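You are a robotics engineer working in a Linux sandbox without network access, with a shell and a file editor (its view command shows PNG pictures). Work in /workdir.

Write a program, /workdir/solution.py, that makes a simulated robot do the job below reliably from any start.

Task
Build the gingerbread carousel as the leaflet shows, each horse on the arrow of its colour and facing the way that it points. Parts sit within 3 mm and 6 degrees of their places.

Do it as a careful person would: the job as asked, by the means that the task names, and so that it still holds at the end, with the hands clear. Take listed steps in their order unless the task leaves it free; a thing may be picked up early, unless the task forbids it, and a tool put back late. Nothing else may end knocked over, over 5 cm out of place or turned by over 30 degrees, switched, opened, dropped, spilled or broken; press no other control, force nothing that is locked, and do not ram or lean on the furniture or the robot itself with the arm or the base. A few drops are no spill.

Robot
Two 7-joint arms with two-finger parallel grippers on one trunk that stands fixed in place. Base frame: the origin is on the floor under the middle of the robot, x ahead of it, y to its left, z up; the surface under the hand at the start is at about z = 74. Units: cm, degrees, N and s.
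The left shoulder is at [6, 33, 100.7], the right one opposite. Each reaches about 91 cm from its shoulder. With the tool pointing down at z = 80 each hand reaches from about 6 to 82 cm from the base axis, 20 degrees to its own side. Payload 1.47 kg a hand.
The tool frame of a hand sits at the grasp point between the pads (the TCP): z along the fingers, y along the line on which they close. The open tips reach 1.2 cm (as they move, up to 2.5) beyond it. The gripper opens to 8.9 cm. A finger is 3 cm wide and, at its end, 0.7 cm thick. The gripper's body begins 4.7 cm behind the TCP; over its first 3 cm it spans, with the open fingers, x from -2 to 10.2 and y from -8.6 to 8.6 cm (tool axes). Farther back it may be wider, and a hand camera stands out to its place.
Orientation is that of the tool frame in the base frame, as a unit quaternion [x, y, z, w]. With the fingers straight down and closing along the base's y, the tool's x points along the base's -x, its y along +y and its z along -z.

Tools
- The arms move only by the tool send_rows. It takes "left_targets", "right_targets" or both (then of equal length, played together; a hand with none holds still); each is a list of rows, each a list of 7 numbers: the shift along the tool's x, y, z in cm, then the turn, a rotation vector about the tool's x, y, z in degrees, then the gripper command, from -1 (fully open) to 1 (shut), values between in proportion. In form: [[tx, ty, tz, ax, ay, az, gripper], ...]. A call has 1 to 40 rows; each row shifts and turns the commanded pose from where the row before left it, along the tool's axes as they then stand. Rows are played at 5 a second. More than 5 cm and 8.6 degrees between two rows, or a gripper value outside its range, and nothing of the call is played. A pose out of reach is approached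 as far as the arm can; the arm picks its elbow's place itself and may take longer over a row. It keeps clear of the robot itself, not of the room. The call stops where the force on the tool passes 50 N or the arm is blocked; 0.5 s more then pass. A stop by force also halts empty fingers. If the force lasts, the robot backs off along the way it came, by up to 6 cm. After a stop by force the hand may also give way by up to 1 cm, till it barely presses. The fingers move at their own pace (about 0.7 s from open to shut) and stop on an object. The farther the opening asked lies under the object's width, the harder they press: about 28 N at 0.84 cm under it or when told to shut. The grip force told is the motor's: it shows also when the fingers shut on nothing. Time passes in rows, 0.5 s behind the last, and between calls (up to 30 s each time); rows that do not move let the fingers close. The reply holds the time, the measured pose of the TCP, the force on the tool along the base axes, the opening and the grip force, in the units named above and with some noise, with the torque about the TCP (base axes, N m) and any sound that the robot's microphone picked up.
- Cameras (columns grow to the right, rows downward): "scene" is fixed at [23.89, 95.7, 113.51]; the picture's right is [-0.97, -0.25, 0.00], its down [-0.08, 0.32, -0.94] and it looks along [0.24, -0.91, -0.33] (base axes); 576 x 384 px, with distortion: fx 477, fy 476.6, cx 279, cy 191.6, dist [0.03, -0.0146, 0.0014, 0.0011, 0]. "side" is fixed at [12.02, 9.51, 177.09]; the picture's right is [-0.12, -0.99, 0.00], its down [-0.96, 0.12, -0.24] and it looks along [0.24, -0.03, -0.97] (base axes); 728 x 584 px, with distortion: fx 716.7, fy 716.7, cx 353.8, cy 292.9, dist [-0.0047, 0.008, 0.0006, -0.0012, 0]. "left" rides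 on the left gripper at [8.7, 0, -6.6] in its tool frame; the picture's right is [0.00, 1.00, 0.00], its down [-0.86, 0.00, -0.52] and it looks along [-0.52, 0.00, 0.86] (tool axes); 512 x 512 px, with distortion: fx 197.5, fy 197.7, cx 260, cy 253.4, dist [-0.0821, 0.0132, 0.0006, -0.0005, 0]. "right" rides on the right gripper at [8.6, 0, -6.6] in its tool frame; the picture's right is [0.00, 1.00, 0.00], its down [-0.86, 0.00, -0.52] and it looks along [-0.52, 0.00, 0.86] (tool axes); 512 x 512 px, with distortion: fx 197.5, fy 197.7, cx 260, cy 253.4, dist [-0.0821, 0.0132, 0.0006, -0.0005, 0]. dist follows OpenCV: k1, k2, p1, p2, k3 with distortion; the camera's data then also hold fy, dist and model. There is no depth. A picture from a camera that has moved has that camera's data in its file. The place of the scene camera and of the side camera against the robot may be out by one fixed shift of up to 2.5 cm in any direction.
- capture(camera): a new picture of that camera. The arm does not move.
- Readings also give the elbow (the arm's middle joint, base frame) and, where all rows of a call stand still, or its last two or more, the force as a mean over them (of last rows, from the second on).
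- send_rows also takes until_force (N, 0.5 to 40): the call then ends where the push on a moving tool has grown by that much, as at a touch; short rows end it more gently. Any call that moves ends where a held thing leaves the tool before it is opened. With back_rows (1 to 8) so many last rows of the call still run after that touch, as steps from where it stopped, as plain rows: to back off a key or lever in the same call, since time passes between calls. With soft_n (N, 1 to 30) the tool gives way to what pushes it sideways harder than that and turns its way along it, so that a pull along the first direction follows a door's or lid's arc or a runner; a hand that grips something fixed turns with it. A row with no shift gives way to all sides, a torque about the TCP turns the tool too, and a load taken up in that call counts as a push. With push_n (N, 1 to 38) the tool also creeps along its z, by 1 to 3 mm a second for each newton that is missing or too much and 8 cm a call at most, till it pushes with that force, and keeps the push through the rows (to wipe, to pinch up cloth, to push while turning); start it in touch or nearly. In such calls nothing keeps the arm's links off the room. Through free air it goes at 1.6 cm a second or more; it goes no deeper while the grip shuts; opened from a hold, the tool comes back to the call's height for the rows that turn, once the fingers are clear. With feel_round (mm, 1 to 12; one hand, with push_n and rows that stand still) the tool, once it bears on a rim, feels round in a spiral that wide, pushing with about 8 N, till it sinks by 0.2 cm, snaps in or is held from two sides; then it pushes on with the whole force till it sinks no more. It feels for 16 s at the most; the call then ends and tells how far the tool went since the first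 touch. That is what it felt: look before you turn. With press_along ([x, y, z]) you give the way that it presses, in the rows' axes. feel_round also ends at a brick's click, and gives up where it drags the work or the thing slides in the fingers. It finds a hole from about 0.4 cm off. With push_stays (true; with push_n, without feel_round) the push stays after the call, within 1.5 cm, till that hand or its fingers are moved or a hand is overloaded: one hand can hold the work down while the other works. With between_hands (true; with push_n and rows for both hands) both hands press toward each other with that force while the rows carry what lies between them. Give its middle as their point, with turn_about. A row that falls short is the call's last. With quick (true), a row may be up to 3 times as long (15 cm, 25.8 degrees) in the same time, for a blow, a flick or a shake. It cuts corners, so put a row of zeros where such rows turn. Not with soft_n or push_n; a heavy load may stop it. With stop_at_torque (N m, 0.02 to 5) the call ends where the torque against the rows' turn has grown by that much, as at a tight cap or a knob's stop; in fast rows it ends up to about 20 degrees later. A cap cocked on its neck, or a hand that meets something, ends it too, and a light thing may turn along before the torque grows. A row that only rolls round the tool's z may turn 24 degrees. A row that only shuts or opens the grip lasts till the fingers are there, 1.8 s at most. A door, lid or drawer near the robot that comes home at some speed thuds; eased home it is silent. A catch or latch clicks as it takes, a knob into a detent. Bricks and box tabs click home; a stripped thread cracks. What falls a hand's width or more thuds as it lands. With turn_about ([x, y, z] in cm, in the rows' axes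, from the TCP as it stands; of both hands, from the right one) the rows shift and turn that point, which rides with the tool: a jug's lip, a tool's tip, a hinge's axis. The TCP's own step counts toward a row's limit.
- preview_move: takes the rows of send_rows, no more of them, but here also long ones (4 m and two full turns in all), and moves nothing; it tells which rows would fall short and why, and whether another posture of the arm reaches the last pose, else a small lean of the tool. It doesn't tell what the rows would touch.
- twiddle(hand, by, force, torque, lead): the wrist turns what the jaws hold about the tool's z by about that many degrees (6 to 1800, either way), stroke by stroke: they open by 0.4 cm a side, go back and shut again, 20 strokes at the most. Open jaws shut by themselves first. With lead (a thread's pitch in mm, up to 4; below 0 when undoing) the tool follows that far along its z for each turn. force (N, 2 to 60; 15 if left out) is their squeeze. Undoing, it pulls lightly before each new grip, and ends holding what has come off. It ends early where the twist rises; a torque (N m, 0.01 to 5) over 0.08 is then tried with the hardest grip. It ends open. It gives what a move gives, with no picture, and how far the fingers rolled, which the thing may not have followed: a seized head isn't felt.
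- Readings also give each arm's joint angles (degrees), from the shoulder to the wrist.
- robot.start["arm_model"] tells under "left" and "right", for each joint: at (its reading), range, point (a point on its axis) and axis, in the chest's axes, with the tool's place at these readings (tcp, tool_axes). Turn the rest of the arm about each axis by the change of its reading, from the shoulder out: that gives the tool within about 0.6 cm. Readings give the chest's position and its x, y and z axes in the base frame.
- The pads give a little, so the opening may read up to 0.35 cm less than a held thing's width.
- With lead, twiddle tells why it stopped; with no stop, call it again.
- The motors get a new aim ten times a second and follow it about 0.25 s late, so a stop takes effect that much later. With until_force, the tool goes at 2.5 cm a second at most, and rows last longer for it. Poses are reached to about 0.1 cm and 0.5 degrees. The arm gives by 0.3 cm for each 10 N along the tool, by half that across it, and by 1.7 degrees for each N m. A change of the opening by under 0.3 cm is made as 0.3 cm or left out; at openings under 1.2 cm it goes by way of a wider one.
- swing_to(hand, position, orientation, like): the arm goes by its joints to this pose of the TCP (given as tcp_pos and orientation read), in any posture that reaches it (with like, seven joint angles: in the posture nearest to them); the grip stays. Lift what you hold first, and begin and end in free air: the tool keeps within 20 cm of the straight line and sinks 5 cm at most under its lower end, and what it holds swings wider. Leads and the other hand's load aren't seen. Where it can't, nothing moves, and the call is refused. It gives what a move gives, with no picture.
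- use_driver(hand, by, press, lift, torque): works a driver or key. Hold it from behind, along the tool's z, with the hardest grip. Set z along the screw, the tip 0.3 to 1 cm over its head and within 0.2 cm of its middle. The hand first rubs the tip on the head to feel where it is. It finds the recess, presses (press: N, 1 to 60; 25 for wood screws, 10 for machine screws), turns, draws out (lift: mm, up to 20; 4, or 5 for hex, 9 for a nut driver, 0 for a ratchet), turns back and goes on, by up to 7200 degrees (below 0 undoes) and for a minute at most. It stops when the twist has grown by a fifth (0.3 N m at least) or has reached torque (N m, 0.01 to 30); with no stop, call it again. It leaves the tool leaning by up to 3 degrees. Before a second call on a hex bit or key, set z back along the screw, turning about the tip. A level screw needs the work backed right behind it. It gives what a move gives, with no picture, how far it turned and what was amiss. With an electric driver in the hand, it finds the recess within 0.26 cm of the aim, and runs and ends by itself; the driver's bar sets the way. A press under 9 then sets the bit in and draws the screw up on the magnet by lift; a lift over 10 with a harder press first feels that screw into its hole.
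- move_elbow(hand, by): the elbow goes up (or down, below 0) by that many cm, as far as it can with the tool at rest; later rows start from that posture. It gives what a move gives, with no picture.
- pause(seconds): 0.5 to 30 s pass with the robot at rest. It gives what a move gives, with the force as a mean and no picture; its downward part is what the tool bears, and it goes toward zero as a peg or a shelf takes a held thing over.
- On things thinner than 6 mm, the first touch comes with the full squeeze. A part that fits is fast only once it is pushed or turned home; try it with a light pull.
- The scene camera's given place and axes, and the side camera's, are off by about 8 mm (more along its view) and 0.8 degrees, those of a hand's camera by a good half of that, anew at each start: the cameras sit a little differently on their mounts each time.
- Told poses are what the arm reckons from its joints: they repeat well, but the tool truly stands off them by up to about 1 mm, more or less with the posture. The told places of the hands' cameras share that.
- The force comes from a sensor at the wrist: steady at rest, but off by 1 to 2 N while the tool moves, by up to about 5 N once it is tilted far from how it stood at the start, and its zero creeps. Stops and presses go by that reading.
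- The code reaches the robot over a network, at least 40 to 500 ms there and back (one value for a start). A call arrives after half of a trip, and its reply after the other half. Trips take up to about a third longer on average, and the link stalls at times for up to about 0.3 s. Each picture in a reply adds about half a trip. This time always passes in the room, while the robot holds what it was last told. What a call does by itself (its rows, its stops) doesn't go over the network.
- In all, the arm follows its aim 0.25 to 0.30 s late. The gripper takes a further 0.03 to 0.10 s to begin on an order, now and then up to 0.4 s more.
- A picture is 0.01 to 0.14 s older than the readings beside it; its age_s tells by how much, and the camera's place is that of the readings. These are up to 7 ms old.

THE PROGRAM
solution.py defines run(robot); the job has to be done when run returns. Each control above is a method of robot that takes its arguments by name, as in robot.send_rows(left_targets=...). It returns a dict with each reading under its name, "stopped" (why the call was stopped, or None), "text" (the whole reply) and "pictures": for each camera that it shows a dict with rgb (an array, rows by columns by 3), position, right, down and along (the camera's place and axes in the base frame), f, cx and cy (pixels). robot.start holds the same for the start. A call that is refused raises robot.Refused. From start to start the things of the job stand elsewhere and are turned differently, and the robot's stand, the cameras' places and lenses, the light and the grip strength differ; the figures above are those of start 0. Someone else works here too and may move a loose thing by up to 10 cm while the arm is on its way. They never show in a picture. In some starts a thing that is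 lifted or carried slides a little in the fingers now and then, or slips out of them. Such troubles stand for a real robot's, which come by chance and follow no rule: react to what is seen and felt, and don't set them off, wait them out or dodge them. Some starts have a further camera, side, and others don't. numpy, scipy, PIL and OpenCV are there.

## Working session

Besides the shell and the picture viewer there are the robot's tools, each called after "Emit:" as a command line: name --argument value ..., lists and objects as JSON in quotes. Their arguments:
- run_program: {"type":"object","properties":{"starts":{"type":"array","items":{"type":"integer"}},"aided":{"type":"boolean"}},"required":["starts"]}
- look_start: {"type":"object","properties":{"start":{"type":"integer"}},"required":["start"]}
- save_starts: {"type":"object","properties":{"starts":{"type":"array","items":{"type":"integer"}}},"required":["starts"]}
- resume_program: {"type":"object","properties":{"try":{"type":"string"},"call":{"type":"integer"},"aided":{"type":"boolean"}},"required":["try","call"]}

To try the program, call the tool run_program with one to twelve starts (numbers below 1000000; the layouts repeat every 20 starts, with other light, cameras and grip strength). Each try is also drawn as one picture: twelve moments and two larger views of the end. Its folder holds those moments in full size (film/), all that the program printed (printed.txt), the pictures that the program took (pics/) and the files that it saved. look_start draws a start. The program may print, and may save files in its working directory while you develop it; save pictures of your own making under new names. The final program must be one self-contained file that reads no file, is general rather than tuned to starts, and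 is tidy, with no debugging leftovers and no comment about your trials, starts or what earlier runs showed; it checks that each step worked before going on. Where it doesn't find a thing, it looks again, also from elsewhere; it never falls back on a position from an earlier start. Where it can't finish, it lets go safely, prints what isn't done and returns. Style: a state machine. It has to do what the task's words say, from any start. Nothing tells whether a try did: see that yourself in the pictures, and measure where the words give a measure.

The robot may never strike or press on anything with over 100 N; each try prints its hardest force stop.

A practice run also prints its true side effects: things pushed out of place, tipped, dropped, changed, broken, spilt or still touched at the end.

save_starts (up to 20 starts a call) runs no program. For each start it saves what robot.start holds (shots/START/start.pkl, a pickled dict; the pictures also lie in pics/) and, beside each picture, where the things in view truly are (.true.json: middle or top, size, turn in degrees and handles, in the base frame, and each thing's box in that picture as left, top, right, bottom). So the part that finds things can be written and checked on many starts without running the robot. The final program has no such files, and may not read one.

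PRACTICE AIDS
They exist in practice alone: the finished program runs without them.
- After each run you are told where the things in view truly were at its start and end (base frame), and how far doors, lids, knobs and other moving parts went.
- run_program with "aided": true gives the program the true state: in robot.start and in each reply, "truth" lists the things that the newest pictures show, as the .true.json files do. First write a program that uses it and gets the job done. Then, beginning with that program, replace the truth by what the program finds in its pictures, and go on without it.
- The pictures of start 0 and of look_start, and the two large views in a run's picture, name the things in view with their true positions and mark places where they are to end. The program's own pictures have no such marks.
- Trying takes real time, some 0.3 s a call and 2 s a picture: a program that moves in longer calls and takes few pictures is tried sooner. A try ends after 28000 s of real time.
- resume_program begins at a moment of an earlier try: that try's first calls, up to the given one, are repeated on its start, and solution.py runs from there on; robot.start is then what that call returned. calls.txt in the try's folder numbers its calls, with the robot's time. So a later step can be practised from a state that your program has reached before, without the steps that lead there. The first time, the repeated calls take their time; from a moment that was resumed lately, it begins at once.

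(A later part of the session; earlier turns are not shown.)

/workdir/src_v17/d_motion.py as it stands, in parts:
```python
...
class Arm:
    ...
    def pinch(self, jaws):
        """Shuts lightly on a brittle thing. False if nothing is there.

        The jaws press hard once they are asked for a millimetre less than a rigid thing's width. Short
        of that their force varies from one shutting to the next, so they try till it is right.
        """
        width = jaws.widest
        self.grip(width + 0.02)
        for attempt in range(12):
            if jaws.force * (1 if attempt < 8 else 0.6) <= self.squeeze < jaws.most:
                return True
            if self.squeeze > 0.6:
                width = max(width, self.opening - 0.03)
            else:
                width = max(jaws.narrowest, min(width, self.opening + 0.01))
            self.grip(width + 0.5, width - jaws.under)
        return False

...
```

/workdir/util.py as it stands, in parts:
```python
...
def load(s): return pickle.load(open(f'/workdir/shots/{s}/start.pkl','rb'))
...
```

```bash
cd /workdir && cat > simpinch.py <<'E'
import numpy as np, pickle
S=pickle.load(open('runs/051_start125/pinches.pkl','rb'))
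print('levels',sorted({x[1] for s in S for x in s}))
rng=np.random.default_rng(0)
def levels(phase):
    steps=np.tile([.05,.05,.03,.03],60); return np.r_[0,np.cumsum(steps)]+phase-1
def sim(anchor,n,sw,widest,narrow,lo,hi,force,N=40000,sd=.025):
    broke=fail=0; F=[]; A=[]
    for _ in range(N):
        w=rng.uniform(lo,hi); L=levels(rng.uniform(0,.16)); bad=[False]
        def grip(a):
            aim=a+rng.normal(0,sd); o=max(aim,w); f=abs(33*max(w-aim,0)+rng.normal(0,.08))
            if w-a>=.1: bad[0]=True
            return round(L[np.abs(L-o).argmin()],2),f
        width=widest; o,f=grip(width+.02); ok=False
        for k in range(n):
            if f>=force*(1 if k<sw else .6): ok=True; break
            width=max(width,o-.03) if f>.6 else max(narrow,min(width,o+anchor))
            o,f=grip(width-.085)
        broke+=bad[0]; fail+=not ok
        if ok: F.append(f); A.append(k+1)
    return f'broke {broke/N:.4f} fail {fail/N:.4f} force pct {np.percentile(F,[1,5,50,95,99.9]).round(1)} shuts {np.mean(A):.1f}'
for name,a in dict(cone=(5.22,4.95,4.97,5.21,2),gum=(2.24,2.08,2.09,2.22,1.6),edge=(5.2,4.6,4.62,5.15,2)).items():
    for rule in [(.01,12,8),(.02,16,11),(.025,16,11)]: print(name,rule,sim(*rule,*a,N=15000))
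print('seen',np.mean([len(s) for s in S]),np.percentile([s[-1][2] for s in S],[1,5,50,95]))
E
time python simpinch.py
```

```text
levels [4.96, 4.99, 5.04, 5.09, 5.12, 5.15, 5.2, 5.25, 5.28]
cone (0.01, 12, 8) broke 0.0075 fail 0.0004 force pct [1.5 2.  2.6 3.9 5.1] shuts 4.9
cone (0.02, 16, 11) broke 0.0000 fail 0.0001 force pct [1.6 2.  2.5 3.7 4.9] shuts 5.5
cone (0.025, 16, 11) broke 0.0000 fail 0.0007 force pct [1.4 2.  2.5 3.6 4.8] shuts 5.9
gum (0.01, 12, 8) broke 0.0056 fail 0.0000 force pct [1.6 1.7 2.3 3.8 5.1] shuts 3.7
gum (0.02, 16, 11) broke 0.0000 fail 0.0000 force pct [1.6 1.7 2.3 3.6 4.9] shuts 3.9
gum (0.025, 16, 11) broke 0.0000 fail 0.0000 force pct [1.6 1.7 2.2 3.4 4.7] shuts 4.1
edge (0.01, 12, 8) broke 0.0057 fail 0.0053 force pct [1.3 1.5 2.5 3.8 5.1] shuts 7.1
edge (0.02, 16, 11) broke 0.0000 fail 0.0009 force pct [1.3 1.7 2.5 3.7 4.8] shuts 8.2
edge (0.025, 16, 11) broke 0.0000 fail 0.0034 force pct [1.3 1.5 2.4 3.6 4.9] shuts 8.7
seen 4.326666666666667 [2.  2.  2.4 2.8]
real	0m18.982s
user	0m18.421s
sys	0m0.076s
```

```bash
cd /workdir && python - <<'E'
p='src/d_motion.py'; s=open(p).read()
for a,b in [("for attempt in range(12):\n            if jaws.force * (1 if attempt < 8 else 0.6)","for attempt in range(16):\n            if jaws.force * (1 if attempt < 11 else 0.6)"),("self.opening + 0.01))","self.opening + 0.02))")]:
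    assert s.count(a)==1; s=s.replace(a,b)
open(p,'w').write(s)
E
cp -r src src_v18 && cat src/*.py > solution.py && cp solution.py final_candidate_3.py && diff final_candidate_2.py solution.py; python -c "import ast;ast.parse(open('solution.py').read())"
```

```text
819,820c819,820
<         for attempt in range(12):
<             if jaws.force * (1 if attempt < 8 else 0.6) <= self.squeeze < jaws.most:
---
>         for attempt in range(16):
>             if jaws.force * (1 if attempt < 11 else 0.6) <= self.squeeze < jaws.most:
825c825
<                 width = max(jaws.narrowest, min(width, self.opening + 0.01))
---
>                 width = max(jaws.narrowest, min(width, self.opening + 0.02))
```

Emit:
run_program --starts '[141,142,143,144,145,146,147,148,149,150]'

```text
start 141: the program ran to its end; ended at 926 s after 457 calls; force stops 0; side effects: none; picture: runs/052_start141/film.png
truly, at the start (base frame, cm): gingerbread base middle [48.6, 1.4, 76.9], turned -90.0 degrees; pink gingerbread horse middle [51.8, -31.8, 79.0], turned -180.0 degrees; blue gingerbread horse middle [51.7, -16.2, 79.0], turned 0.0 degrees; green gingerbread horse middle [51.8, -37.0, 79.0], turned 0.0 degrees; yellow gingerbread horse middle [51.7, -21.4, 79.0], turned -180.0 degrees; purple gingerbread horse middle [51.7, -26.6, 79.0], turned 0.0 degrees; wafer column middle [33.9, 17.8, 80.8], turned -90.0 degrees; candy stick middle [37.2, -20.3, 82.6], turned -90.0 degrees; gumdrop middle [31.8, 11.7, 76.5], turned -90.0 degrees; candy stick middle [37.2, -24.9, 82.6], turned -90.0 degrees; gumdrop middle [31.8, 6.5, 76.5], turned -90.0 degrees; candy stick middle [37.3, -29.5, 82.6], turned -90.0 degrees; gumdrop middle [31.9, 1.3, 76.5], turned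 -90.0 degrees; candy stick middle [37.3, -34.1, 82.6], turned -90.0 degrees; gumdrop middle [31.9, -3.9, 76.5], turned -90.0 degrees; candy stick middle [37.3, -38.7, 82.6], turned -90.0 degrees
truly, at the end (base frame, cm): gingerbread base middle [48.6, 1.4, 76.9], turned -90.0 degrees; pink gingerbread horse middle [42.2, 1.3, 79.8], turned -89.0 degrees; blue gingerbread horse middle [46.6, -4.7, 79.8], turned -17.0 degrees; green gingerbread horse middle [53.8, -2.4, 79.8], turned 55.0 degrees; yellow gingerbread horse middle [53.7, 5.2, 79.8], turned 127.0 degrees; purple gingerbread horse middle [46.5, 7.5, 79.8], turned -162.0 degrees; wafer column middle [48.6, 1.4, 82.2], turned -104.0 degrees; candy stick middle [50.9, 8.8, 82.6], turned -91.0 degrees; gumdrop middle [42.2, -3.3, 88.3], turned -61.0 degrees; candy stick middle [42.2, 5.9, 82.6], turned -90.0 degrees; gumdrop middle [50.9, 8.9, 88.3], turned -14.0 degrees; candy stick middle [56.4, 1.4, 82.6], turned -104.0 degrees; gumdrop middle [56.4, 1.4, 88.3], turned 60.0 degrees; candy stick middle [42.3, -3.2, 82.6], turned 0.0 degrees; gumdrop middle [42.2, 5.9, 88.3], turned -60.0 degrees; candy stick middle [51.0, -6.0, 82.6], turned -44.0 degrees
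The carousel is built.

start 142: the program ran to its end; ended at 1049 s after 503 calls; force stops 0; side effects: none; picture: runs/052_start142/film.png
truly, at the start (base frame, cm): gingerbread base middle [48.6, 12.7, 76.9], turned -90.0 degrees; pink gingerbread horse middle [51.8, -20.5, 79.0], turned -180.0 degrees; blue gingerbread horse middle [51.7, -4.9, 79.0], turned 0.0 degrees; green gingerbread horse middle [51.8, -25.7, 79.0], turned 0.0 degrees; yellow gingerbread horse middle [51.7, -10.1, 79.0], turned -180.0 degrees; purple gingerbread horse middle [51.8, -15.3, 79.0], turned 0.0 degrees; wafer column middle [34.1, 29.1, 80.8], turned -90.0 degrees; candy stick middle [37.2, -9.0, 82.6], turned -90.0 degrees; gumdrop middle [31.9, 23.0, 76.5], turned -90.0 degrees; candy stick middle [37.2, -13.6, 82.6], turned -90.0 degrees; gumdrop middle [31.9, 17.8, 76.5], turned -90.0 degrees; candy stick middle [37.3, -18.2, 82.6], turned -90.0 degrees; gumdrop middle [31.9, 12.6, 76.5], turned -90.0 degrees; candy stick middle [37.3, -22.8, 82.6], turned -90.0 degrees; gumdrop middle [32.0, 7.4, 76.5], turned -90.0 degrees; candy stick middle [37.3, -27.4, 82.6], turned -90.0 degrees
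truly, at the end (base frame, cm): gingerbread base middle [48.6, 12.7, 76.9], turned -90.0 degrees; pink gingerbread horse middle [42.2, 12.6, 79.8], turned -89.0 degrees; blue gingerbread horse middle [46.7, 6.5, 79.8], turned -18.0 degrees; green gingerbread horse middle [53.8, 8.9, 79.8], turned 53.0 degrees; yellow gingerbread horse middle [53.8, 16.5, 79.8], turned 126.0 degrees; purple gingerbread horse middle [46.6, 18.7, 79.8], turned -162.0 degrees; wafer column middle [48.6, 12.7, 82.2], turned -106.0 degrees; candy stick middle [51.0, 20.1, 82.6], turned -45.0 degrees; gumdrop middle [51.1, 5.3, 88.3], turned -137.0 degrees; candy stick middle [42.3, 17.2, 82.6], turned -60.0 degrees; gumdrop middle [42.4, 17.3, 88.3], turned -13.0 degrees; candy stick middle [56.4, 12.7, 82.6], turned -44.0 degrees; gumdrop middle [56.5, 12.7, 88.3], turned 75.0 degrees; candy stick middle [42.4, 8.0, 82.6], turned -89.0 degrees; gumdrop middle [51.1, 20.1, 88.3], turned -77.0 degrees; candy stick middle [51.1, 5.2, 82.6], turned -60.0 degrees
The carousel is built.

start 143: the program ran to its end; ended at 1036 s after 463 calls; force stops 0; side effects: none; picture: runs/052_start143/film.png
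truly, at the start (base frame, cm): gingerbread base middle [43.3, 17.2, 76.9], turned -91.0 degrees; pink gingerbread horse middle [45.9, -16.0, 79.0], turned 179.0 degrees; blue gingerbread horse middle [46.1, -0.4, 79.0], turned -1.0 degrees; green gingerbread horse middle [45.8, -21.2, 79.0], turned -1.0 degrees; yellow gingerbread horse middle [46.0, -5.6, 79.0], turned 179.0 degrees; purple gingerbread horse middle [46.0, -10.8, 79.0], turned -1.0 degrees; wafer column middle [29.0, 33.9, 80.8], turned -91.0 degrees; candy stick middle [31.5, -4.3, 82.6], turned -91.0 degrees; gumdrop middle [26.7, 27.8, 76.5], turned -91.0 degrees; candy stick middle [31.5, -8.9, 82.6], turned -91.0 degrees; gumdrop middle [26.7, 22.6, 76.5], turned -91.0 degrees; candy stick middle [31.4, -13.5, 82.6], turned -91.0 degrees; gumdrop middle [26.6, 17.4, 76.5], turned -91.0 degrees; candy stick middle [31.4, -18.1, 82.6], turned -91.0 degrees; gumdrop middle [26.5, 12.2, 76.5], turned -91.0 degrees; candy stick middle [31.3, -22.7, 82.6], turned -91.0 degrees
truly, at the end (base frame, cm): gingerbread base middle [43.3, 17.2, 76.9], turned -91.0 degrees; pink gingerbread horse middle [36.9, 17.2, 79.8], turned -91.0 degrees; blue gingerbread horse middle [41.2, 11.1, 79.8], turned -19.0 degrees; green gingerbread horse middle [48.4, 13.4, 79.8], turned 54.0 degrees; yellow gingerbread horse middle [48.5, 20.9, 79.8], turned 125.0 degrees; purple gingerbread horse middle [41.4, 23.3, 79.8], turned -163.0 degrees; wafer column middle [43.3, 17.2, 82.2], turned -106.0 degrees; candy stick middle [45.8, 24.6, 82.6], turned -46.0 degrees; gumdrop middle [37.0, 12.6, 88.3], turned -138.0 degrees; candy stick middle [37.1, 21.8, 82.6], turned -55.0 degrees; gumdrop middle [45.9, 24.6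, 88.3], turned 1.0 degrees; candy stick middle [51.1, 17.1, 82.6], turned -46.0 degrees; gumdrop middle [51.1, 17.1, 88.3], turned 74.0 degrees; candy stick middle [37.0, 12.7, 82.6], turned -76.0 degrees; gumdrop middle [37.0, 21.8, 88.3], turned -33.0 degrees; candy stick middle [45.6, 9.8, 82.6], turned -60.0 degrees
The carousel is built.

start 144: the program ran to its end; ended at 1066 s after 457 calls; force stops 0; side effects: none; picture: runs/052_start144/film.png
truly, at the start (base frame, cm): gingerbread base middle [53.7, 2.9, 76.9], turned -90.0 degrees; pink gingerbread horse middle [56.9, -30.3, 79.0], turned -180.0 degrees; blue gingerbread horse middle [56.8, -14.7, 79.0], turned 0.0 degrees; green gingerbread horse middle [56.9, -35.5, 79.0], turned 0.0 degrees; yellow gingerbread horse middle [56.8, -19.9, 79.0], turned -180.0 degrees; purple gingerbread horse middle [56.8, -25.1, 79.0], turned 0.0 degrees; wafer column middle [39.1, 19.3, 80.8], turned -90.0 degrees; candy stick middle [42.3, -18.8, 82.6], turned -90.0 degrees; gumdrop middle [37.0, 13.2, 76.5], turned -90.0 degrees; candy stick middle [42.3, -23.4, 82.6], turned -90.0 degrees; gumdrop middle [37.0, 8.0, 76.5], turned -90.0 degrees; candy stick middle [42.4, -28.0, 82.6], turned -90.0 degrees; gumdrop middle [37.0, 2.8, 76.5], turned -90.0 degrees; candy stick middle [42.4, -32.6, 82.6], turned -90.0 degrees; gumdrop middle [37.0, -2.4, 76.5], turned -90.0 degrees; candy stick middle [42.4, -37.2, 82.6], turned -90.0 degrees
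truly, at the end (base frame, cm): gingerbread base middle [53.7, 2.9, 76.9], turned -90.0 degrees; pink gingerbread horse middle [47.3, 2.9, 79.8], turned -90.0 degrees; blue gingerbread horse middle [51.7, -3.2, 79.8], turned -17.0 degrees; green gingerbread horse middle [58.9, -0.9, 79.8], turned 54.0 degrees; yellow gingerbread horse middle [58.9, 6.7, 79.8], turned 126.0 degrees; purple gingerbread horse middle [51.7, 8.9, 79.8], turned -161.0 degrees; wafer column middle [53.7, 2.9, 82.2], turned -89.0 degrees; candy stick middle [56.1, 10.3, 82.6], turned -59.0 degrees; gumdrop middle [56.2, -4.6, 88.3], turned -121.0 degrees; candy stick middle [47.4, 7.4, 82.6], turned -90.0 degrees; gumdrop middle [47.4, 7.3, 88.3], turned -14.0 degrees; candy stick middle [61.5, 2.9, 82.6], turned -104.0 degrees; gumdrop middle [61.5, 2.8, 88.3], turned 60.0 degrees; candy stick middle [47.4, -1.8, 82.6], turned -105.0 degrees; gumdrop middle [56.1, 10.3, 88.3], turned -47.0 degrees; candy stick middle [56.1, -4.6, 82.6], turned -60.0 degrees
The carousel is built.

start 145: the program ran to its end; ended at 1042 s after 498 calls; force stops 0; side effects: none; picture: runs/052_start145/film.png
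truly, at the start (base frame, cm): gingerbread base middle [48.5, 10.4, 76.9], turned -91.0 degrees; pink gingerbread horse middle [51.1, -22.8, 79.0], turned 179.0 degrees; blue gingerbread horse middle [51.3, -7.2, 79.0], turned -1.0 degrees; green gingerbread horse middle [51.1, -28.0, 79.0], turned -1.0 degrees; yellow gingerbread horse middle [51.2, -12.4, 79.0], turned 179.0 degrees; purple gingerbread horse middle [51.2, -17.6, 79.0], turned -1.0 degrees; wafer column middle [34.1, 27.0, 80.8], turned -91.0 degrees; candy stick middle [36.8, -11.1, 82.6], turned -91.0 degrees; gumdrop middle [31.9, 20.9, 76.5], turned -91.0 degrees; candy stick middle [36.7, -15.7, 82.6], turned -91.0 degrees; gumdrop middle [31.8, 15.7, 76.5], turned -91.0 degrees; candy stick middle [36.7, -20.3, 82.6], turned -91.0 degrees; gumdrop middle [31.8, 10.5, 76.5], turned -91.0 degrees; candy stick middle [36.6, -24.9, 82.6], turned -91.0 degrees; gumdrop middle [31.7, 5.3, 76.5], turned -91.0 degrees; candy stick middle [36.6, -29.5, 82.6], turned -91.0 degrees
truly, at the end (base frame, cm): gingerbread base middle [48.5, 10.4, 76.9], turned -91.0 degrees; pink gingerbread horse middle [42.1, 10.5, 79.8], turned -90.0 degrees; blue gingerbread horse middle [46.5, 4.3, 79.8], turned -19.0 degrees; green gingerbread horse middle [53.6, 6.6, 79.8], turned 54.0 degrees; yellow gingerbread horse middle [53.7, 14.1, 79.8], turned 126.0 degrees; purple gingerbread horse middle [46.6, 16.5, 79.8], turned -163.0 degrees; wafer column middle [48.5, 10.4, 82.2], turned -106.0 degrees; candy stick middle [50.9, 17.8, 82.6], turned -46.0 degrees; gumdrop middle [50.9, 2.9, 88.3], turned -138.0 degrees; candy stick middle [42.2, 15.1, 82.6], turned -60.0 degrees; gumdrop middle [42.2, 15.0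, 88.3], turned -15.0 degrees; candy stick middle [56.2, 10.3, 82.6], turned -60.0 degrees; gumdrop middle [56.3, 10.3, 88.3], turned 59.0 degrees; candy stick middle [42.1, 5.9, 82.6], turned -91.0 degrees; gumdrop middle [51.0, 17.8, 88.3], turned -31.0 degrees; candy stick middle [50.8, 3.0, 82.6], turned -46.0 degrees
The carousel is built.

start 146: the program ran to its end; ended at 1027 s after 470 calls; force stops 0; side effects: none; picture: runs/052_start146/film.png
truly, at the start (base frame, cm): gingerbread base middle [48.5, 7.9, 76.9], turned -90.0 degrees; pink gingerbread horse middle [51.5, -25.3, 79.0], turned -180.0 degrees; blue gingerbread horse middle [51.5, -9.7, 79.0], turned 0.0 degrees; green gingerbread horse middle [51.5, -30.5, 79.0], turned 0.0 degrees; yellow gingerbread horse middle [51.5, -14.9, 79.0], turned -180.0 degrees; purple gingerbread horse middle [51.5, -20.1, 79.0], turned 0.0 degrees; wafer column middle [34.0, 24.4, 80.8], turned -90.0 degrees; candy stick middle [37.0, -13.7, 82.6], turned -90.0 degrees; gumdrop middle [31.8, 18.3, 76.5], turned -90.0 degrees; candy stick middle [37.0, -18.3, 82.6], turned -90.0 degrees; gumdrop middle [31.8, 13.1, 76.5], turned -90.0 degrees; candy stick middle [37.0, -22.9, 82.6], turned -90.0 degrees; gumdrop middle [31.8, 7.9, 76.5], turned -90.0 degrees; candy stick middle [37.0, -27.5, 82.6], turned -90.0 degrees; gumdrop middle [31.8, 2.7, 76.5], turned -90.0 degrees; candy stick middle [37.0, -32.1, 82.6], turned -90.0 degrees
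truly, at the end (base frame, cm): gingerbread base middle [48.5, 7.9, 76.9], turned -90.0 degrees; pink gingerbread horse middle [42.1, 8.0, 79.8], turned -89.0 degrees; blue gingerbread horse middle [46.5, 1.8, 79.8], turned -18.0 degrees; green gingerbread horse middle [53.7, 4.2, 79.8], turned 55.0 degrees; yellow gingerbread horse middle [53.7, 11.7, 79.8], turned 126.0 degrees; purple gingerbread horse middle [46.5, 14.0, 79.8], turned -162.0 degrees; wafer column middle [48.5, 7.9, 82.2], turned -105.0 degrees; candy stick middle [50.9, 15.3, 82.6], turned -45.0 degrees; gumdrop middle [51.0, 0.5, 88.3], turned -136.0 degrees; candy stick middle [42.2, 12.5, 82.6], turned -90.0 degrees; gumdrop middle [42.3, 12.5, 88.3], turned -14.0 degrees; candy stick middle [56.3, 7.9, 82.6], turned -90.0 degrees; gumdrop middle [56.3, 7.9, 88.3], turned 59.0 degrees; candy stick middle [42.2, 3.3, 82.6], turned -91.0 degrees; gumdrop middle [50.9, 15.3, 88.3], turned -32.0 degrees; candy stick middle [50.9, 0.5, 82.6], turned -60.0 degrees
The carousel is built.

start 147: the program ran to its end; ended at 1136 s after 470 calls; force stops 0; side effects: none; picture: runs/052_start147/film.png
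truly, at the start (base frame, cm): gingerbread base middle [48.1, 4.8, 76.9], turned -89.0 degrees; pink gingerbread horse middle [51.7, -28.4, 79.0], turned -179.0 degrees; blue gingerbread horse middle [51.4, -12.8, 79.0], turned 1.0 degrees; green gingerbread horse middle [51.8, -33.6, 79.0], turned 1.0 degrees; yellow gingerbread horse middle [51.5, -18.0, 79.0], turned -179.0 degrees; purple gingerbread horse middle [51.6, -23.2, 79.0], turned 1.0 degrees; wafer column middle [33.4, 21.0, 80.8], turned -89.0 degrees; candy stick middle [37.0, -17.0, 82.6], turned -89.0 degrees; gumdrop middle [31.3, 14.9, 76.5], turned -89.0 degrees; candy stick middle [37.1, -21.6, 82.6], turned -89.0 degrees; gumdrop middle [31.4, 9.7, 76.5], turned -89.0 degrees; candy stick middle [37.2, -26.2, 82.6], turned -89.0 degrees; gumdrop middle [31.5, 4.5, 76.5], turned -89.0 degrees; candy stick middle [37.2, -30.8, 82.6], turned -89.0 degrees; gumdrop middle [31.5, -0.7, 76.5], turned -89.0 degrees; candy stick middle [37.3, -35.4, 82.6], turned -89.0 degrees
truly, at the end (base frame, cm): gingerbread base middle [48.1, 4.8, 76.9], turned -89.0 degrees; pink gingerbread horse middle [41.7, 4.6, 79.8], turned -89.0 degrees; blue gingerbread horse middle [46.3, -1.3, 79.8], turned -16.0 degrees; green gingerbread horse middle [53.4, 1.1, 79.8], turned 55.0 degrees; yellow gingerbread horse middle [53.2, 8.6, 79.8], turned 127.0 degrees; purple gingerbread horse middle [46.1, 10.8, 79.8], turned -162.0 degrees; wafer column middle [48.1, 4.8, 82.2], turned -88.0 degrees; candy stick middle [50.4, 12.2, 82.6], turned -58.0 degrees; gumdrop middle [41.9, 0.2, 88.3], turned -64.0 degrees; candy stick middle [41.8, 9.3, 82.6], turned -89.0 degrees; gumdrop middle [50.5, 12.2, 88.3],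 turned -12.0 degrees; candy stick middle [55.9, 4.9, 82.6], turned -105.0 degrees; gumdrop middle [56.0, 4.9, 88.3], turned 61.0 degrees; candy stick middle [41.9, 0.1, 82.6], turned -90.0 degrees; gumdrop middle [41.7, 9.3, 88.3], turned -46.0 degrees; candy stick middle [50.7, -2.6, 82.6], turned -59.0 degrees
The carousel is built.

start 148: the program ran to its end; ended at 981 s after 479 calls; force stops 0; side effects: none; picture: runs/052_start148/film.png
truly, at the start (base frame, cm): gingerbread base middle [43.4, 2.8, 76.9], turned -91.0 degrees; pink gingerbread horse middle [46.0, -30.5, 79.0], turned 179.0 degrees; blue gingerbread horse middle [46.1, -14.9, 79.0], turned -1.0 degrees; green gingerbread horse middle [45.9, -35.7, 79.0], turned -1.0 degrees; yellow gingerbread horse middle [46.1, -20.1, 79.0], turned 179.0 degrees; purple gingerbread horse middle [46.0, -25.3, 79.0], turned -1.0 degrees; wafer column middle [29.1, 19.5, 80.8], turned -91.0 degrees; candy stick middle [31.6, -18.7, 82.6], turned -91.0 degrees; gumdrop middle [26.8, 13.4, 76.5], turned -91.0 degrees; candy stick middle [31.5, -23.3, 82.6], turned -91.0 degrees; gumdrop middle [26.7, 8.2, 76.5], turned -91.0 degrees; candy stick middle [31.5, -27.9, 82.6], turned -91.0 degrees; gumdrop middle [26.7, 3.0, 76.5], turned -91.0 degrees; candy stick middle [31.4, -32.5, 82.6], turned -91.0 degrees; gumdrop middle [26.6, -2.2, 76.5], turned -91.0 degrees; candy stick middle [31.4, -37.1, 82.6], turned -91.0 degrees
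truly, at the end (base frame, cm): gingerbread base middle [43.4, 2.8, 76.9], turned -91.0 degrees; pink gingerbread horse middle [37.0, 2.9, 79.8], turned -91.0 degrees; blue gingerbread horse middle [41.3, -3.3, 79.8], turned -18.0 degrees; green gingerbread horse middle [48.5, -1.1, 79.8], turned 53.0 degrees; yellow gingerbread horse middle [48.6, 6.4, 79.8], turned 126.0 degrees; purple gingerbread horse middle [41.5, 8.9, 79.8], turned -162.0 degrees; wafer column middle [43.4, 2.8, 82.2], turned -105.0 degrees; candy stick middle [45.8, 10.2, 82.6], turned -60.0 degrees; gumdrop middle [45.7, -4.7, 88.3], turned -63.0 degrees; candy stick middle [37.1, 7.5, 82.6], turned -90.0 degrees; gumdrop middle [37.1, 7.5, 88.3], turned -29.0 degrees; candy stick middle [51.2, 2.7, 82.6], turned -90.0 degrees; gumdrop middle [51.2, 2.6, 88.3], turned 59.0 degrees; candy stick middle [37.0, -1.7, 82.6], turned -90.0 degrees; gumdrop middle [45.8, 10.2, 88.3], turned -47.0 degrees; candy stick middle [45.7, -4.7, 82.6], turned -45.0 degrees
The carousel is built.

start 149: the program ran to its end; ended at 935 s after 464 calls; force stops 0; side effects: none; picture: runs/052_start149/film.png
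truly, at the start (base frame, cm): gingerbread base middle [41.8, 1.8, 76.9], turned -90.0 degrees; pink gingerbread horse middle [44.9, -31.4, 79.0], turned -180.0 degrees; blue gingerbread horse middle [44.9, -15.8, 79.0], turned 0.0 degrees; green gingerbread horse middle [44.9, -36.6, 79.0], turned 0.0 degrees; yellow gingerbread horse middle [44.9, -21.0, 79.0], turned -180.0 degrees; purple gingerbread horse middle [44.9, -26.2, 79.0], turned 0.0 degrees; wafer column middle [27.3, 18.2, 80.8], turned -90.0 degrees; candy stick middle [30.4, -19.8, 82.6], turned -90.0 degrees; gumdrop middle [25.1, 12.1, 76.5], turned -90.0 degrees; candy stick middle [30.4, -24.4, 82.6], turned -90.0 degrees; gumdrop middle [25.1, 6.9, 76.5], turned -90.0 degrees; candy stick middle [30.4, -29.0, 82.6], turned -90.0 degrees; gumdrop middle [25.1, 1.7, 76.5], turned -90.0 degrees; candy stick middle [30.4, -33.6, 82.6], turned -90.0 degrees; gumdrop middle [25.2, -3.5, 76.5], turned -90.0 degrees; candy stick middle [30.4, -38.2, 82.6], turned -90.0 degrees
truly, at the end (base frame, cm): gingerbread base middle [41.8, 1.8, 76.9], turned -90.0 degrees; pink gingerbread horse middle [35.5, 1.8, 79.8], turned -89.0 degrees; blue gingerbread horse middle [39.9, -4.3, 79.8], turned -18.0 degrees; green gingerbread horse middle [47.0, -2.0, 79.8], turned 54.0 degrees; yellow gingerbread horse middle [47.0, 5.6, 79.8], turned 127.0 degrees; purple gingerbread horse middle [39.9, 7.9, 79.8], turned -162.0 degrees; wafer column middle [41.9, 1.7, 82.2], turned -104.0 degrees; candy stick middle [44.2, 9.2, 82.6], turned -90.0 degrees; gumdrop middle [35.5, -2.9, 88.3], turned -61.0 degrees; candy stick middle [35.5, 6.3, 82.6], turned -75.0 degrees; gumdrop middle [44.2, 9.2, 88.3],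 turned -13.0 degrees; candy stick middle [49.7, 1.8, 82.6], turned -90.0 degrees; gumdrop middle [49.7, 1.7, 88.3], turned 60.0 degrees; candy stick middle [35.6, -2.8, 82.6], turned -1.0 degrees; gumdrop middle [35.5, 6.3, 88.3], turned -62.0 degrees; candy stick middle [44.3, -5.6, 82.6], turned -45.0 degrees
The carousel is built.

start 150: the program ran to its end; ended at 1058 s after 465 calls; force stops 0; side effects: none; picture: runs/052_start150/film.png
truly, at the start (base frame, cm): gingerbread base middle [47.3, 4.0, 76.9], turned -90.0 degrees; pink gingerbread horse middle [50.6, -29.2, 79.0], turned -180.0 degrees; blue gingerbread horse middle [50.4, -13.6, 79.0], turned 0.0 degrees; green gingerbread horse middle [50.6, -34.4, 79.0], turned 0.0 degrees; yellow gingerbread horse middle [50.5, -18.8, 79.0], turned -180.0 degrees; purple gingerbread horse middle [50.5, -24.0, 79.0], turned 0.0 degrees; wafer column middle [32.7, 20.4, 80.8], turned -90.0 degrees; candy stick middle [36.0, -17.7, 82.6], turned -90.0 degrees; gumdrop middle [30.5, 14.3, 76.5], turned -90.0 degrees; candy stick middle [36.0, -22.3, 82.6], turned -90.0 degrees; gumdrop middle [30.6, 9.1, 76.5], turned -90.0 degrees; candy stick middle [36.0, -26.9, 82.6], turned -90.0 degrees; gumdrop middle [30.6, 3.9, 76.5], turned -90.0 degrees; candy stick middle [36.1, -31.5, 82.6], turned -90.0 degrees; gumdrop middle [30.6, -1.3, 76.5], turned -90.0 degrees; candy stick middle [36.1, -36.1, 82.6], turned -90.0 degrees
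truly, at the end (base frame, cm): gingerbread base middle [47.3, 4.0, 76.9], turned -90.0 degrees; pink gingerbread horse middle [40.9, 3.9, 79.8], turned -89.0 degrees; blue gingerbread horse middle [45.4, -2.1, 79.8], turned -18.0 degrees; green gingerbread horse middle [52.5, 0.2, 79.8], turned 55.0 degrees; yellow gingerbread horse middle [52.5, 7.8, 79.8], turned 127.0 degrees; purple gingerbread horse middle [45.3, 10.1, 79.8], turned -161.0 degrees; wafer column middle [47.3, 4.0, 82.2], turned -88.0 degrees; candy stick middle [49.6, 11.4, 82.6], turned -60.0 degrees; gumdrop middle [49.8, -3.4, 88.3], turned -62.0 degrees; candy stick middle [41.0, 8.5, 82.6], turned -90.0 degrees; gumdrop middle [49.7, 11.4, 88.3], turned -13.0 degrees; candy stick middle [55.1, 4.1, 82.6], turned -105.0 degrees; gumdrop middle [55.2, 4.1, 88.3], turned 60.0 degrees; candy stick middle [41.0, -0.6, 82.6], turned -90.0 degrees; gumdrop middle [41.0, 8.5, 88.3], turned -46.0 degrees; candy stick middle [49.8, -3.4, 82.6], turned -46.0 degrees
The carousel is built.
```

```bash
cd /workdir && cat ends.py && python ends.py 052 && ls runs/052_start141 runs/052_start141/film && cat off.py | head -40; for d in runs/052_*; do echo $d $(grep -c . $d/calls.txt) $(grep -ci 'thud\|heard' $d/calls.txt); done; head -5 runs/052_start142/calls.txt
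```

```text
import sys,glob,json,numpy as np,cv2
from PIL import Image
from util import save,grid
ims=[]
for d in sorted(glob.glob(f'runs/{sys.argv[1]}_start*'),key=lambda d:int(d.split('start')[1])):
    a=np.array(Image.open(sorted(glob.glob(d+'/film/*.png'))[-1]).convert('RGB')); h,w=a.shape[:2]
    r=a.astype(int); g=((r[...,1]>r[...,0]+25)&(r[...,1]>r[...,2]+15)); g[:,:int(.25*w)]=0; g[:int(.25*h)]=0
    ys,xs=np.nonzero(g); cx,cy=int(np.median(xs)),int(np.median(ys))+int(.04*h); s=int(.21*h)
    a=cv2.resize(a[max(cy-s,0):cy+s,max(cx-s,0):cx+s],(270,270),interpolation=cv2.INTER_CUBIC)
    b=np.array(Image.open(sorted(glob.glob(d+'/pics/*.png'))[-1]).convert('RGB'))[100:400,106:406]
    im=np.hstack([a,cv2.resize(b,(270,270),interpolation=cv2.INTER_AREA)]); cv2.putText(im,d.split('start')[1],(3,18),0,.7,(255,0,0),2); ims.append(im)
save('ends',grid(ims,3))
runs/052_start141:
calls.txt
film
film.png
pics
printed.txt
solution.py

runs/052_start141/film:
00_0s.png
01_25s.png
02_69s.png
03_127s.png
04_161s.png
05_228s.png
06_285s.png
07_398s.png
08_494s.png
09_615s.png
10_851s.png
11_926s.png
from lib import *
import json,os
from PIL import Image
def pics(run):
    out=[]
    for f in sorted(glob.glob(f'runs/{run}/pics/*.png')):
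        n,cam=os.path.basename(f)[:-4].split('_'); p=json.load(open(f[:-4]+'.json')); p.update(n=int(n),cam=cam,file=f); out.append(p)
    return out
def V(p,*a):
    return View({**p,'rgb':np.array(Image.open(p['file']).convert('RGB'))},*a)
BM=base_model(list(ARROW_COLOURS))
def calib(P,cam,base):
    fits=[]; guess=base
    for p in [p for p in P if p['cam']==cam and p['n']>0][:7]:
        v=V(p); T,_=best_pose([v],BM,guess,level_changes(3,0.25,span(3,3)),margin=2)
        f=Fit([v],BM,T,(1,1,1,2,2,2),reaches=(4,3,2,1.5))
        if f.support>.6: fits.append((v,f)); guess=at_height(base,f.pose[2,3])
    m,b,mis=calibrate(fits,base); return m,b,np.median([v.cast for v,_ in fits],axis=0),mis
runs/052_start141 457 0
runs/052_start142 503 0
runs/052_start143 463 0
runs/052_start144 457 0
runs/052_start145 498 0
runs/052_start146 470 0
runs/052_start147 470 0
runs/052_start148 479 0
runs/052_start149 464 0
runs/052_start150 465 0
1 5.2 s swing_to
2 11.2 s swing_to
3 11.4 s capture
4 15.4 s swing_to
5 15.7 s capture
```

View /workdir/v/ends.png

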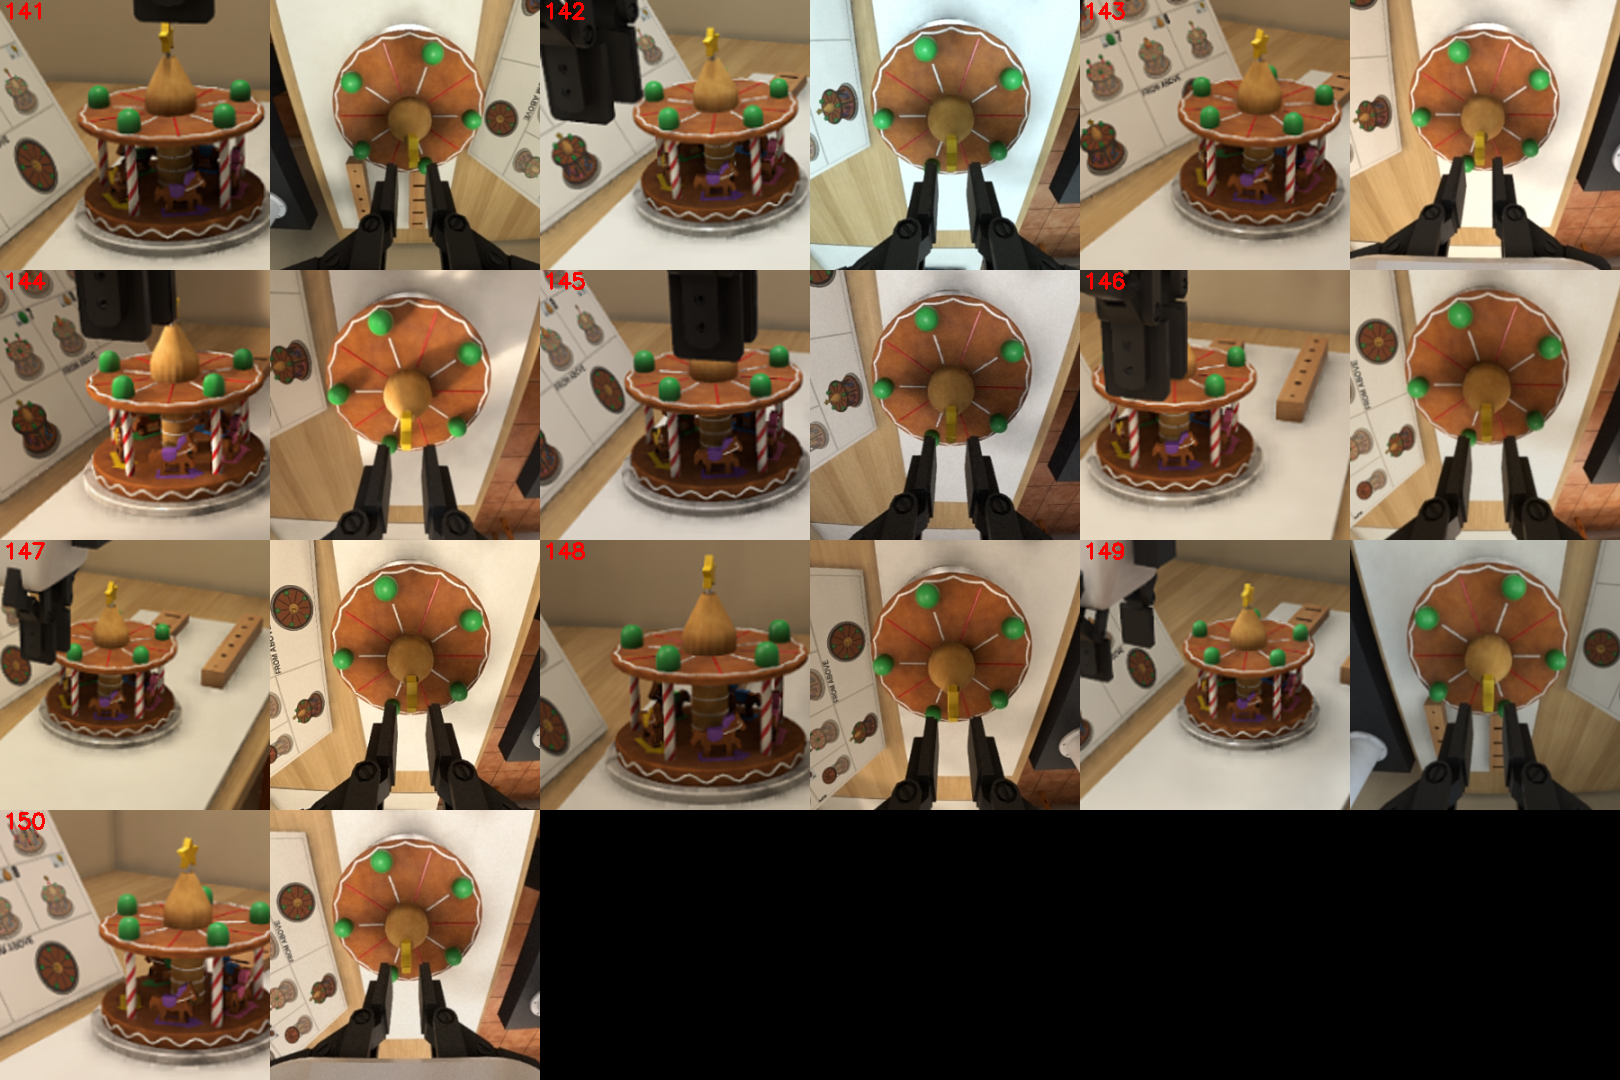

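```bash
cd /workdir && cat > meas.py <<'E'
import numpy as np
# base x,y,yaw; horses pink,blue,green,yellow,purple (x,y,yaw); column; sticks; gumdrops
D={141:((48.6,1.4,-90),[(42.2,1.3,-89),(46.6,-4.7,-17),(53.8,-2.4,55),(53.7,5.2,127),(46.5,7.5,-162)],(48.6,1.4),[(50.9,8.8),(42.2,5.9),(56.4,1.4),(42.3,-3.2),(51,-6)],[(42.2,-3.3),(50.9,8.9),(56.4,1.4),(42.2,5.9)]),
142:((48.6,12.7,-90),[(42.2,12.6,-89),(46.7,6.5,-18),(53.8,8.9,53),(53.8,16.5,126),(46.6,18.7,-162)],(48.6,12.7),[(51,20.1),(42.3,17.2),(56.4,12.7),(42.4,8),(51.1,5.2)],[(51.1,5.3),(42.4,17.3),(56.5,12.7),(51.1,20.1)]),
143:((43.3,17.2,-91),[(36.9,17.2,-91),(41.2,11.1,-19),(48.4,13.4,54),(48.5,20.9,125),(41.4,23.3,-163)],(43.3,17.2),[(45.8,24.6),(37.1,21.8),(51.1,17.1),(37,12.7),(45.6,9.8)],[(37,12.6),(45.9,24.6),(51.1,17.1),(37,21.8)]),
144:((53.7,2.9,-90),[(47.3,2.9,-90),(51.7,-3.2,-17),(58.9,-.9,54),(58.9,6.7,126),(51.7,8.9,-161)],(53.7,2.9),[(56.1,10.3),(47.4,7.4),(61.5,2.9),(47.4,-1.8),(56.1,-4.6)],[(56.2,-4.6),(47.4,7.3),(61.5,2.8),(56.1,10.3)]),
145:((48.5,10.4,-91),[(42.1,10.5,-90),(46.5,4.3,-19),(53.6,6.6,54),(53.7,14.1,126),(46.6,16.5,-163)],(48.5,10.4),[(50.9,17.8),(42.2,15.1),(56.2,10.3),(42.1,5.9),(50.8,3)],[(50.9,2.9),(42.2,15),(56.3,10.3),(51,17.8)]),
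146:((48.5,7.9,-90),[(42.1,8,-89),(46.5,1.8,-18),(53.7,4.2,55),(53.7,11.7,126),(46.5,14,-162)],(48.5,7.9),[(50.9,15.3),(42.2,12.5),(56.3,7.9),(42.2,3.3),(50.9,.5)],[(51,.5),(42.3,12.5),(56.3,7.9),(50.9,15.3)]),
147:((48.1,4.8,-89),[(41.7,4.6,-89),(46.3,-1.3,-16),(53.4,1.1,55),(53.2,8.6,127),(46.1,10.8,-162)],(48.1,4.8),[(50.4,12.2),(41.8,9.3),(55.9,4.9),(41.9,.1),(50.7,-2.6)],[(41.9,.2),(50.5,12.2),(56,4.9),(41.7,9.3)]),
148:((43.4,2.8,-91),[(37,2.9,-91),(41.3,-3.3,-18),(48.5,-1.1,53),(48.6,6.4,126),(41.5,8.9,-162)],(43.4,2.8),[(45.8,10.2),(37.1,7.5),(51.2,2.7),(37,-1.7),(45.7,-4.7)],[(45.7,-4.7),(37.1,7.5),(51.2,2.6),(45.8,10.2)]),
149:((41.8,1.8,-90),[(35.5,1.8,-89),(39.9,-4.3,-18),(47,-2,54),(47,5.6,127),(39.9,7.9,-162)],(41.9,1.7),[(44.2,9.2),(35.5,6.3),(49.7,1.8),(35.6,-2.8),(44.3,-5.6)],[(35.5,-2.9),(44.2,9.2),(49.7,1.7),(35.5,6.3)]),
150:((47.3,4,-90),[(40.9,3.9,-89),(45.4,-2.1,-18),(52.5,.2,55),(52.5,7.8,127),(45.3,10.1,-161)],(47.3,4),[(49.6,11.4),(41,8.5),(55.1,4.1),(41,-.6),(49.8,-3.4)],[(49.8,-3.4),(49.7,11.4),(55.2,4.1),(41,8.5)])}
for k,(b,H,c,S,G) in D.items():
    at=lambda r,a:np.array(b[:2])+r*np.array([np.cos(np.radians(a)),np.sin(np.radians(a))])
    h=[np.linalg.norm(at(6.4,b[2]-90+72*i)-x[:2]) for i,x in enumerate(H)]; y=[abs((x[2]-b[2]-72*i+180)%360-180) for i,x in enumerate(H)]
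    ring=lambda P:max(min(np.linalg.norm(at(7.8,b[2]+90+72*i)-p) for i in range(5)) for p in P)
    print(k,'horse %.1f mm %d deg; column %.1f; sticks %.1f; gumdrops %.1f'%(10*max(h),max(y),10*np.linalg.norm(np.subtract(c,b[:2])),10*ring(S),10*ring(G)))
E
python meas.py
python - <<'E'
import glob
for d in sorted(glob.glob('runs/052_*')):
    L=[l.split() for l in open(d+'/calls.txt')]
    c=''.join({'swing_to':'S','capture':'c','send_rows':'.','pause':'p'}.get(l[3],'?') for l in L)
    print(d[-3:],c.count('S'),c.count('c'),c.count('.'),c.count('p'),open(d+'/printed.txt').read().strip())
    if d[-3:] in('142','145','144'): print(c)
E
```

```text
141 horse 1.2 mm 1 deg; column 0.0; sticks 1.2; gumdrops 1.5
142 horse 1.4 mm 1 deg; column 0.0; sticks 1.6; gumdrops 1.1
143 horse 1.1 mm 1 deg; column 0.0; sticks 1.0; gumdrops 1.5
144 horse 0.9 mm 1 deg; column 0.0; sticks 1.2; gumdrops 1.9
145 horse 1.0 mm 1 deg; column 0.0; sticks 1.4; gumdrops 1.3
146 horse 1.0 mm 1 deg; column 0.0; sticks 0.2; gumdrops 1.1
147 horse 1.0 mm 1 deg; column 0.0; sticks 0.9; gumdrops 1.3
148 horse 0.8 mm 1 deg; column 0.0; sticks 1.4; gumdrops 1.4
149 horse 1.0 mm 1 deg; column 1.4; sticks 1.1; gumdrops 1.4
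150 horse 1.0 mm 1 deg; column 0.0; sticks 1.1; gumdrops 1.4
141 45 113 299 0 The carousel is built.
142 48 120 335 0 The carousel is built.
SScScScScScS.c.S.c.ScScSScScScScScS.c.S.c.ScScSc..c.....c......c...c.Sc..c............c....c...c.SSc..c.....c....c..c...c...c.Sc..c......c....c..c...c...c.Sc..c......c...c...c.SSc..c.........c...c...c.Sc.c.....c....c...c.Sc.c.....c....c...c.Sc.c.....c...c...c.SSc.c.....c...c...c.Sc.c.....c.....c...c.SSc..c...............c......c...c.Sc..c......c...c...c.Sc..c.ScSSc..c......c......c...c.SSc..c.......c...c...c.Sc..c.....c....c...c.Sc..c........c...c...c.Sc..c..........c...c...c.Sc..c......c...c...c.S
143 46 115 302 0 The carousel is built.
144 46 113 298 0 The carousel is built.
SScScScScScS.c.S.c.ScScSScScScScScS.c.S.c.ScScSSc..c.....c......c...c.Sc..c......c....c...c.Sc..c......c.....c...c.Sc..c......c...c...c.Sc..c......c...c...c.SSc..c.......c.....c...c.Sc.c.....c......c...c.SSc.c.....c...c...c.Sc.c.....c...c...c.Sc.c.....c...c...c.Sc.c.....c....c...c.SSc..c.....c....c...c.Sc..c.....c....c...c.Sc..c......c...c...c.Sc..c......c...c...c.Sc..c.....c....c...c.SSc..c......c...c...c.SSc..c......c....c...c.Sc..c........c...c...c.S
145 46 116 336 0 The carousel is built.
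SScScScScScS.c.S.c.ScScSScScScScScS.c.S.c.ScScSc..c.......c......c...c.SSc..c.......c.....c...c.Sc..c.......c...c...c.Sc..c......c......c...c.Sc..c......c...c...c.SSc..c................c...c...c.Sc.c.....c....c...c.Sc.c......c....c...c.Sc.c.....c....c...c.SSc.c.....c.....c...c.Sc.c.....c...c...c.SSc..c...............c....c...c.Sc..c......c...c...c.Sc..c......c......c...c.Sc..c.......c.....c...c.Sc..c.ScSc..c......c...c...c.Sc..c.......c...c...c.Sc..c.........c...c...c.Sc..c.......c.....c...c.S
146 44 113 313 0 The carousel is built.
147 44 119 307 0 The carousel is built.
148 45 115 319 0 The carousel is built.
149 43 113 308 0 The carousel is built.
150 44 115 306 0 The carousel is built.
```

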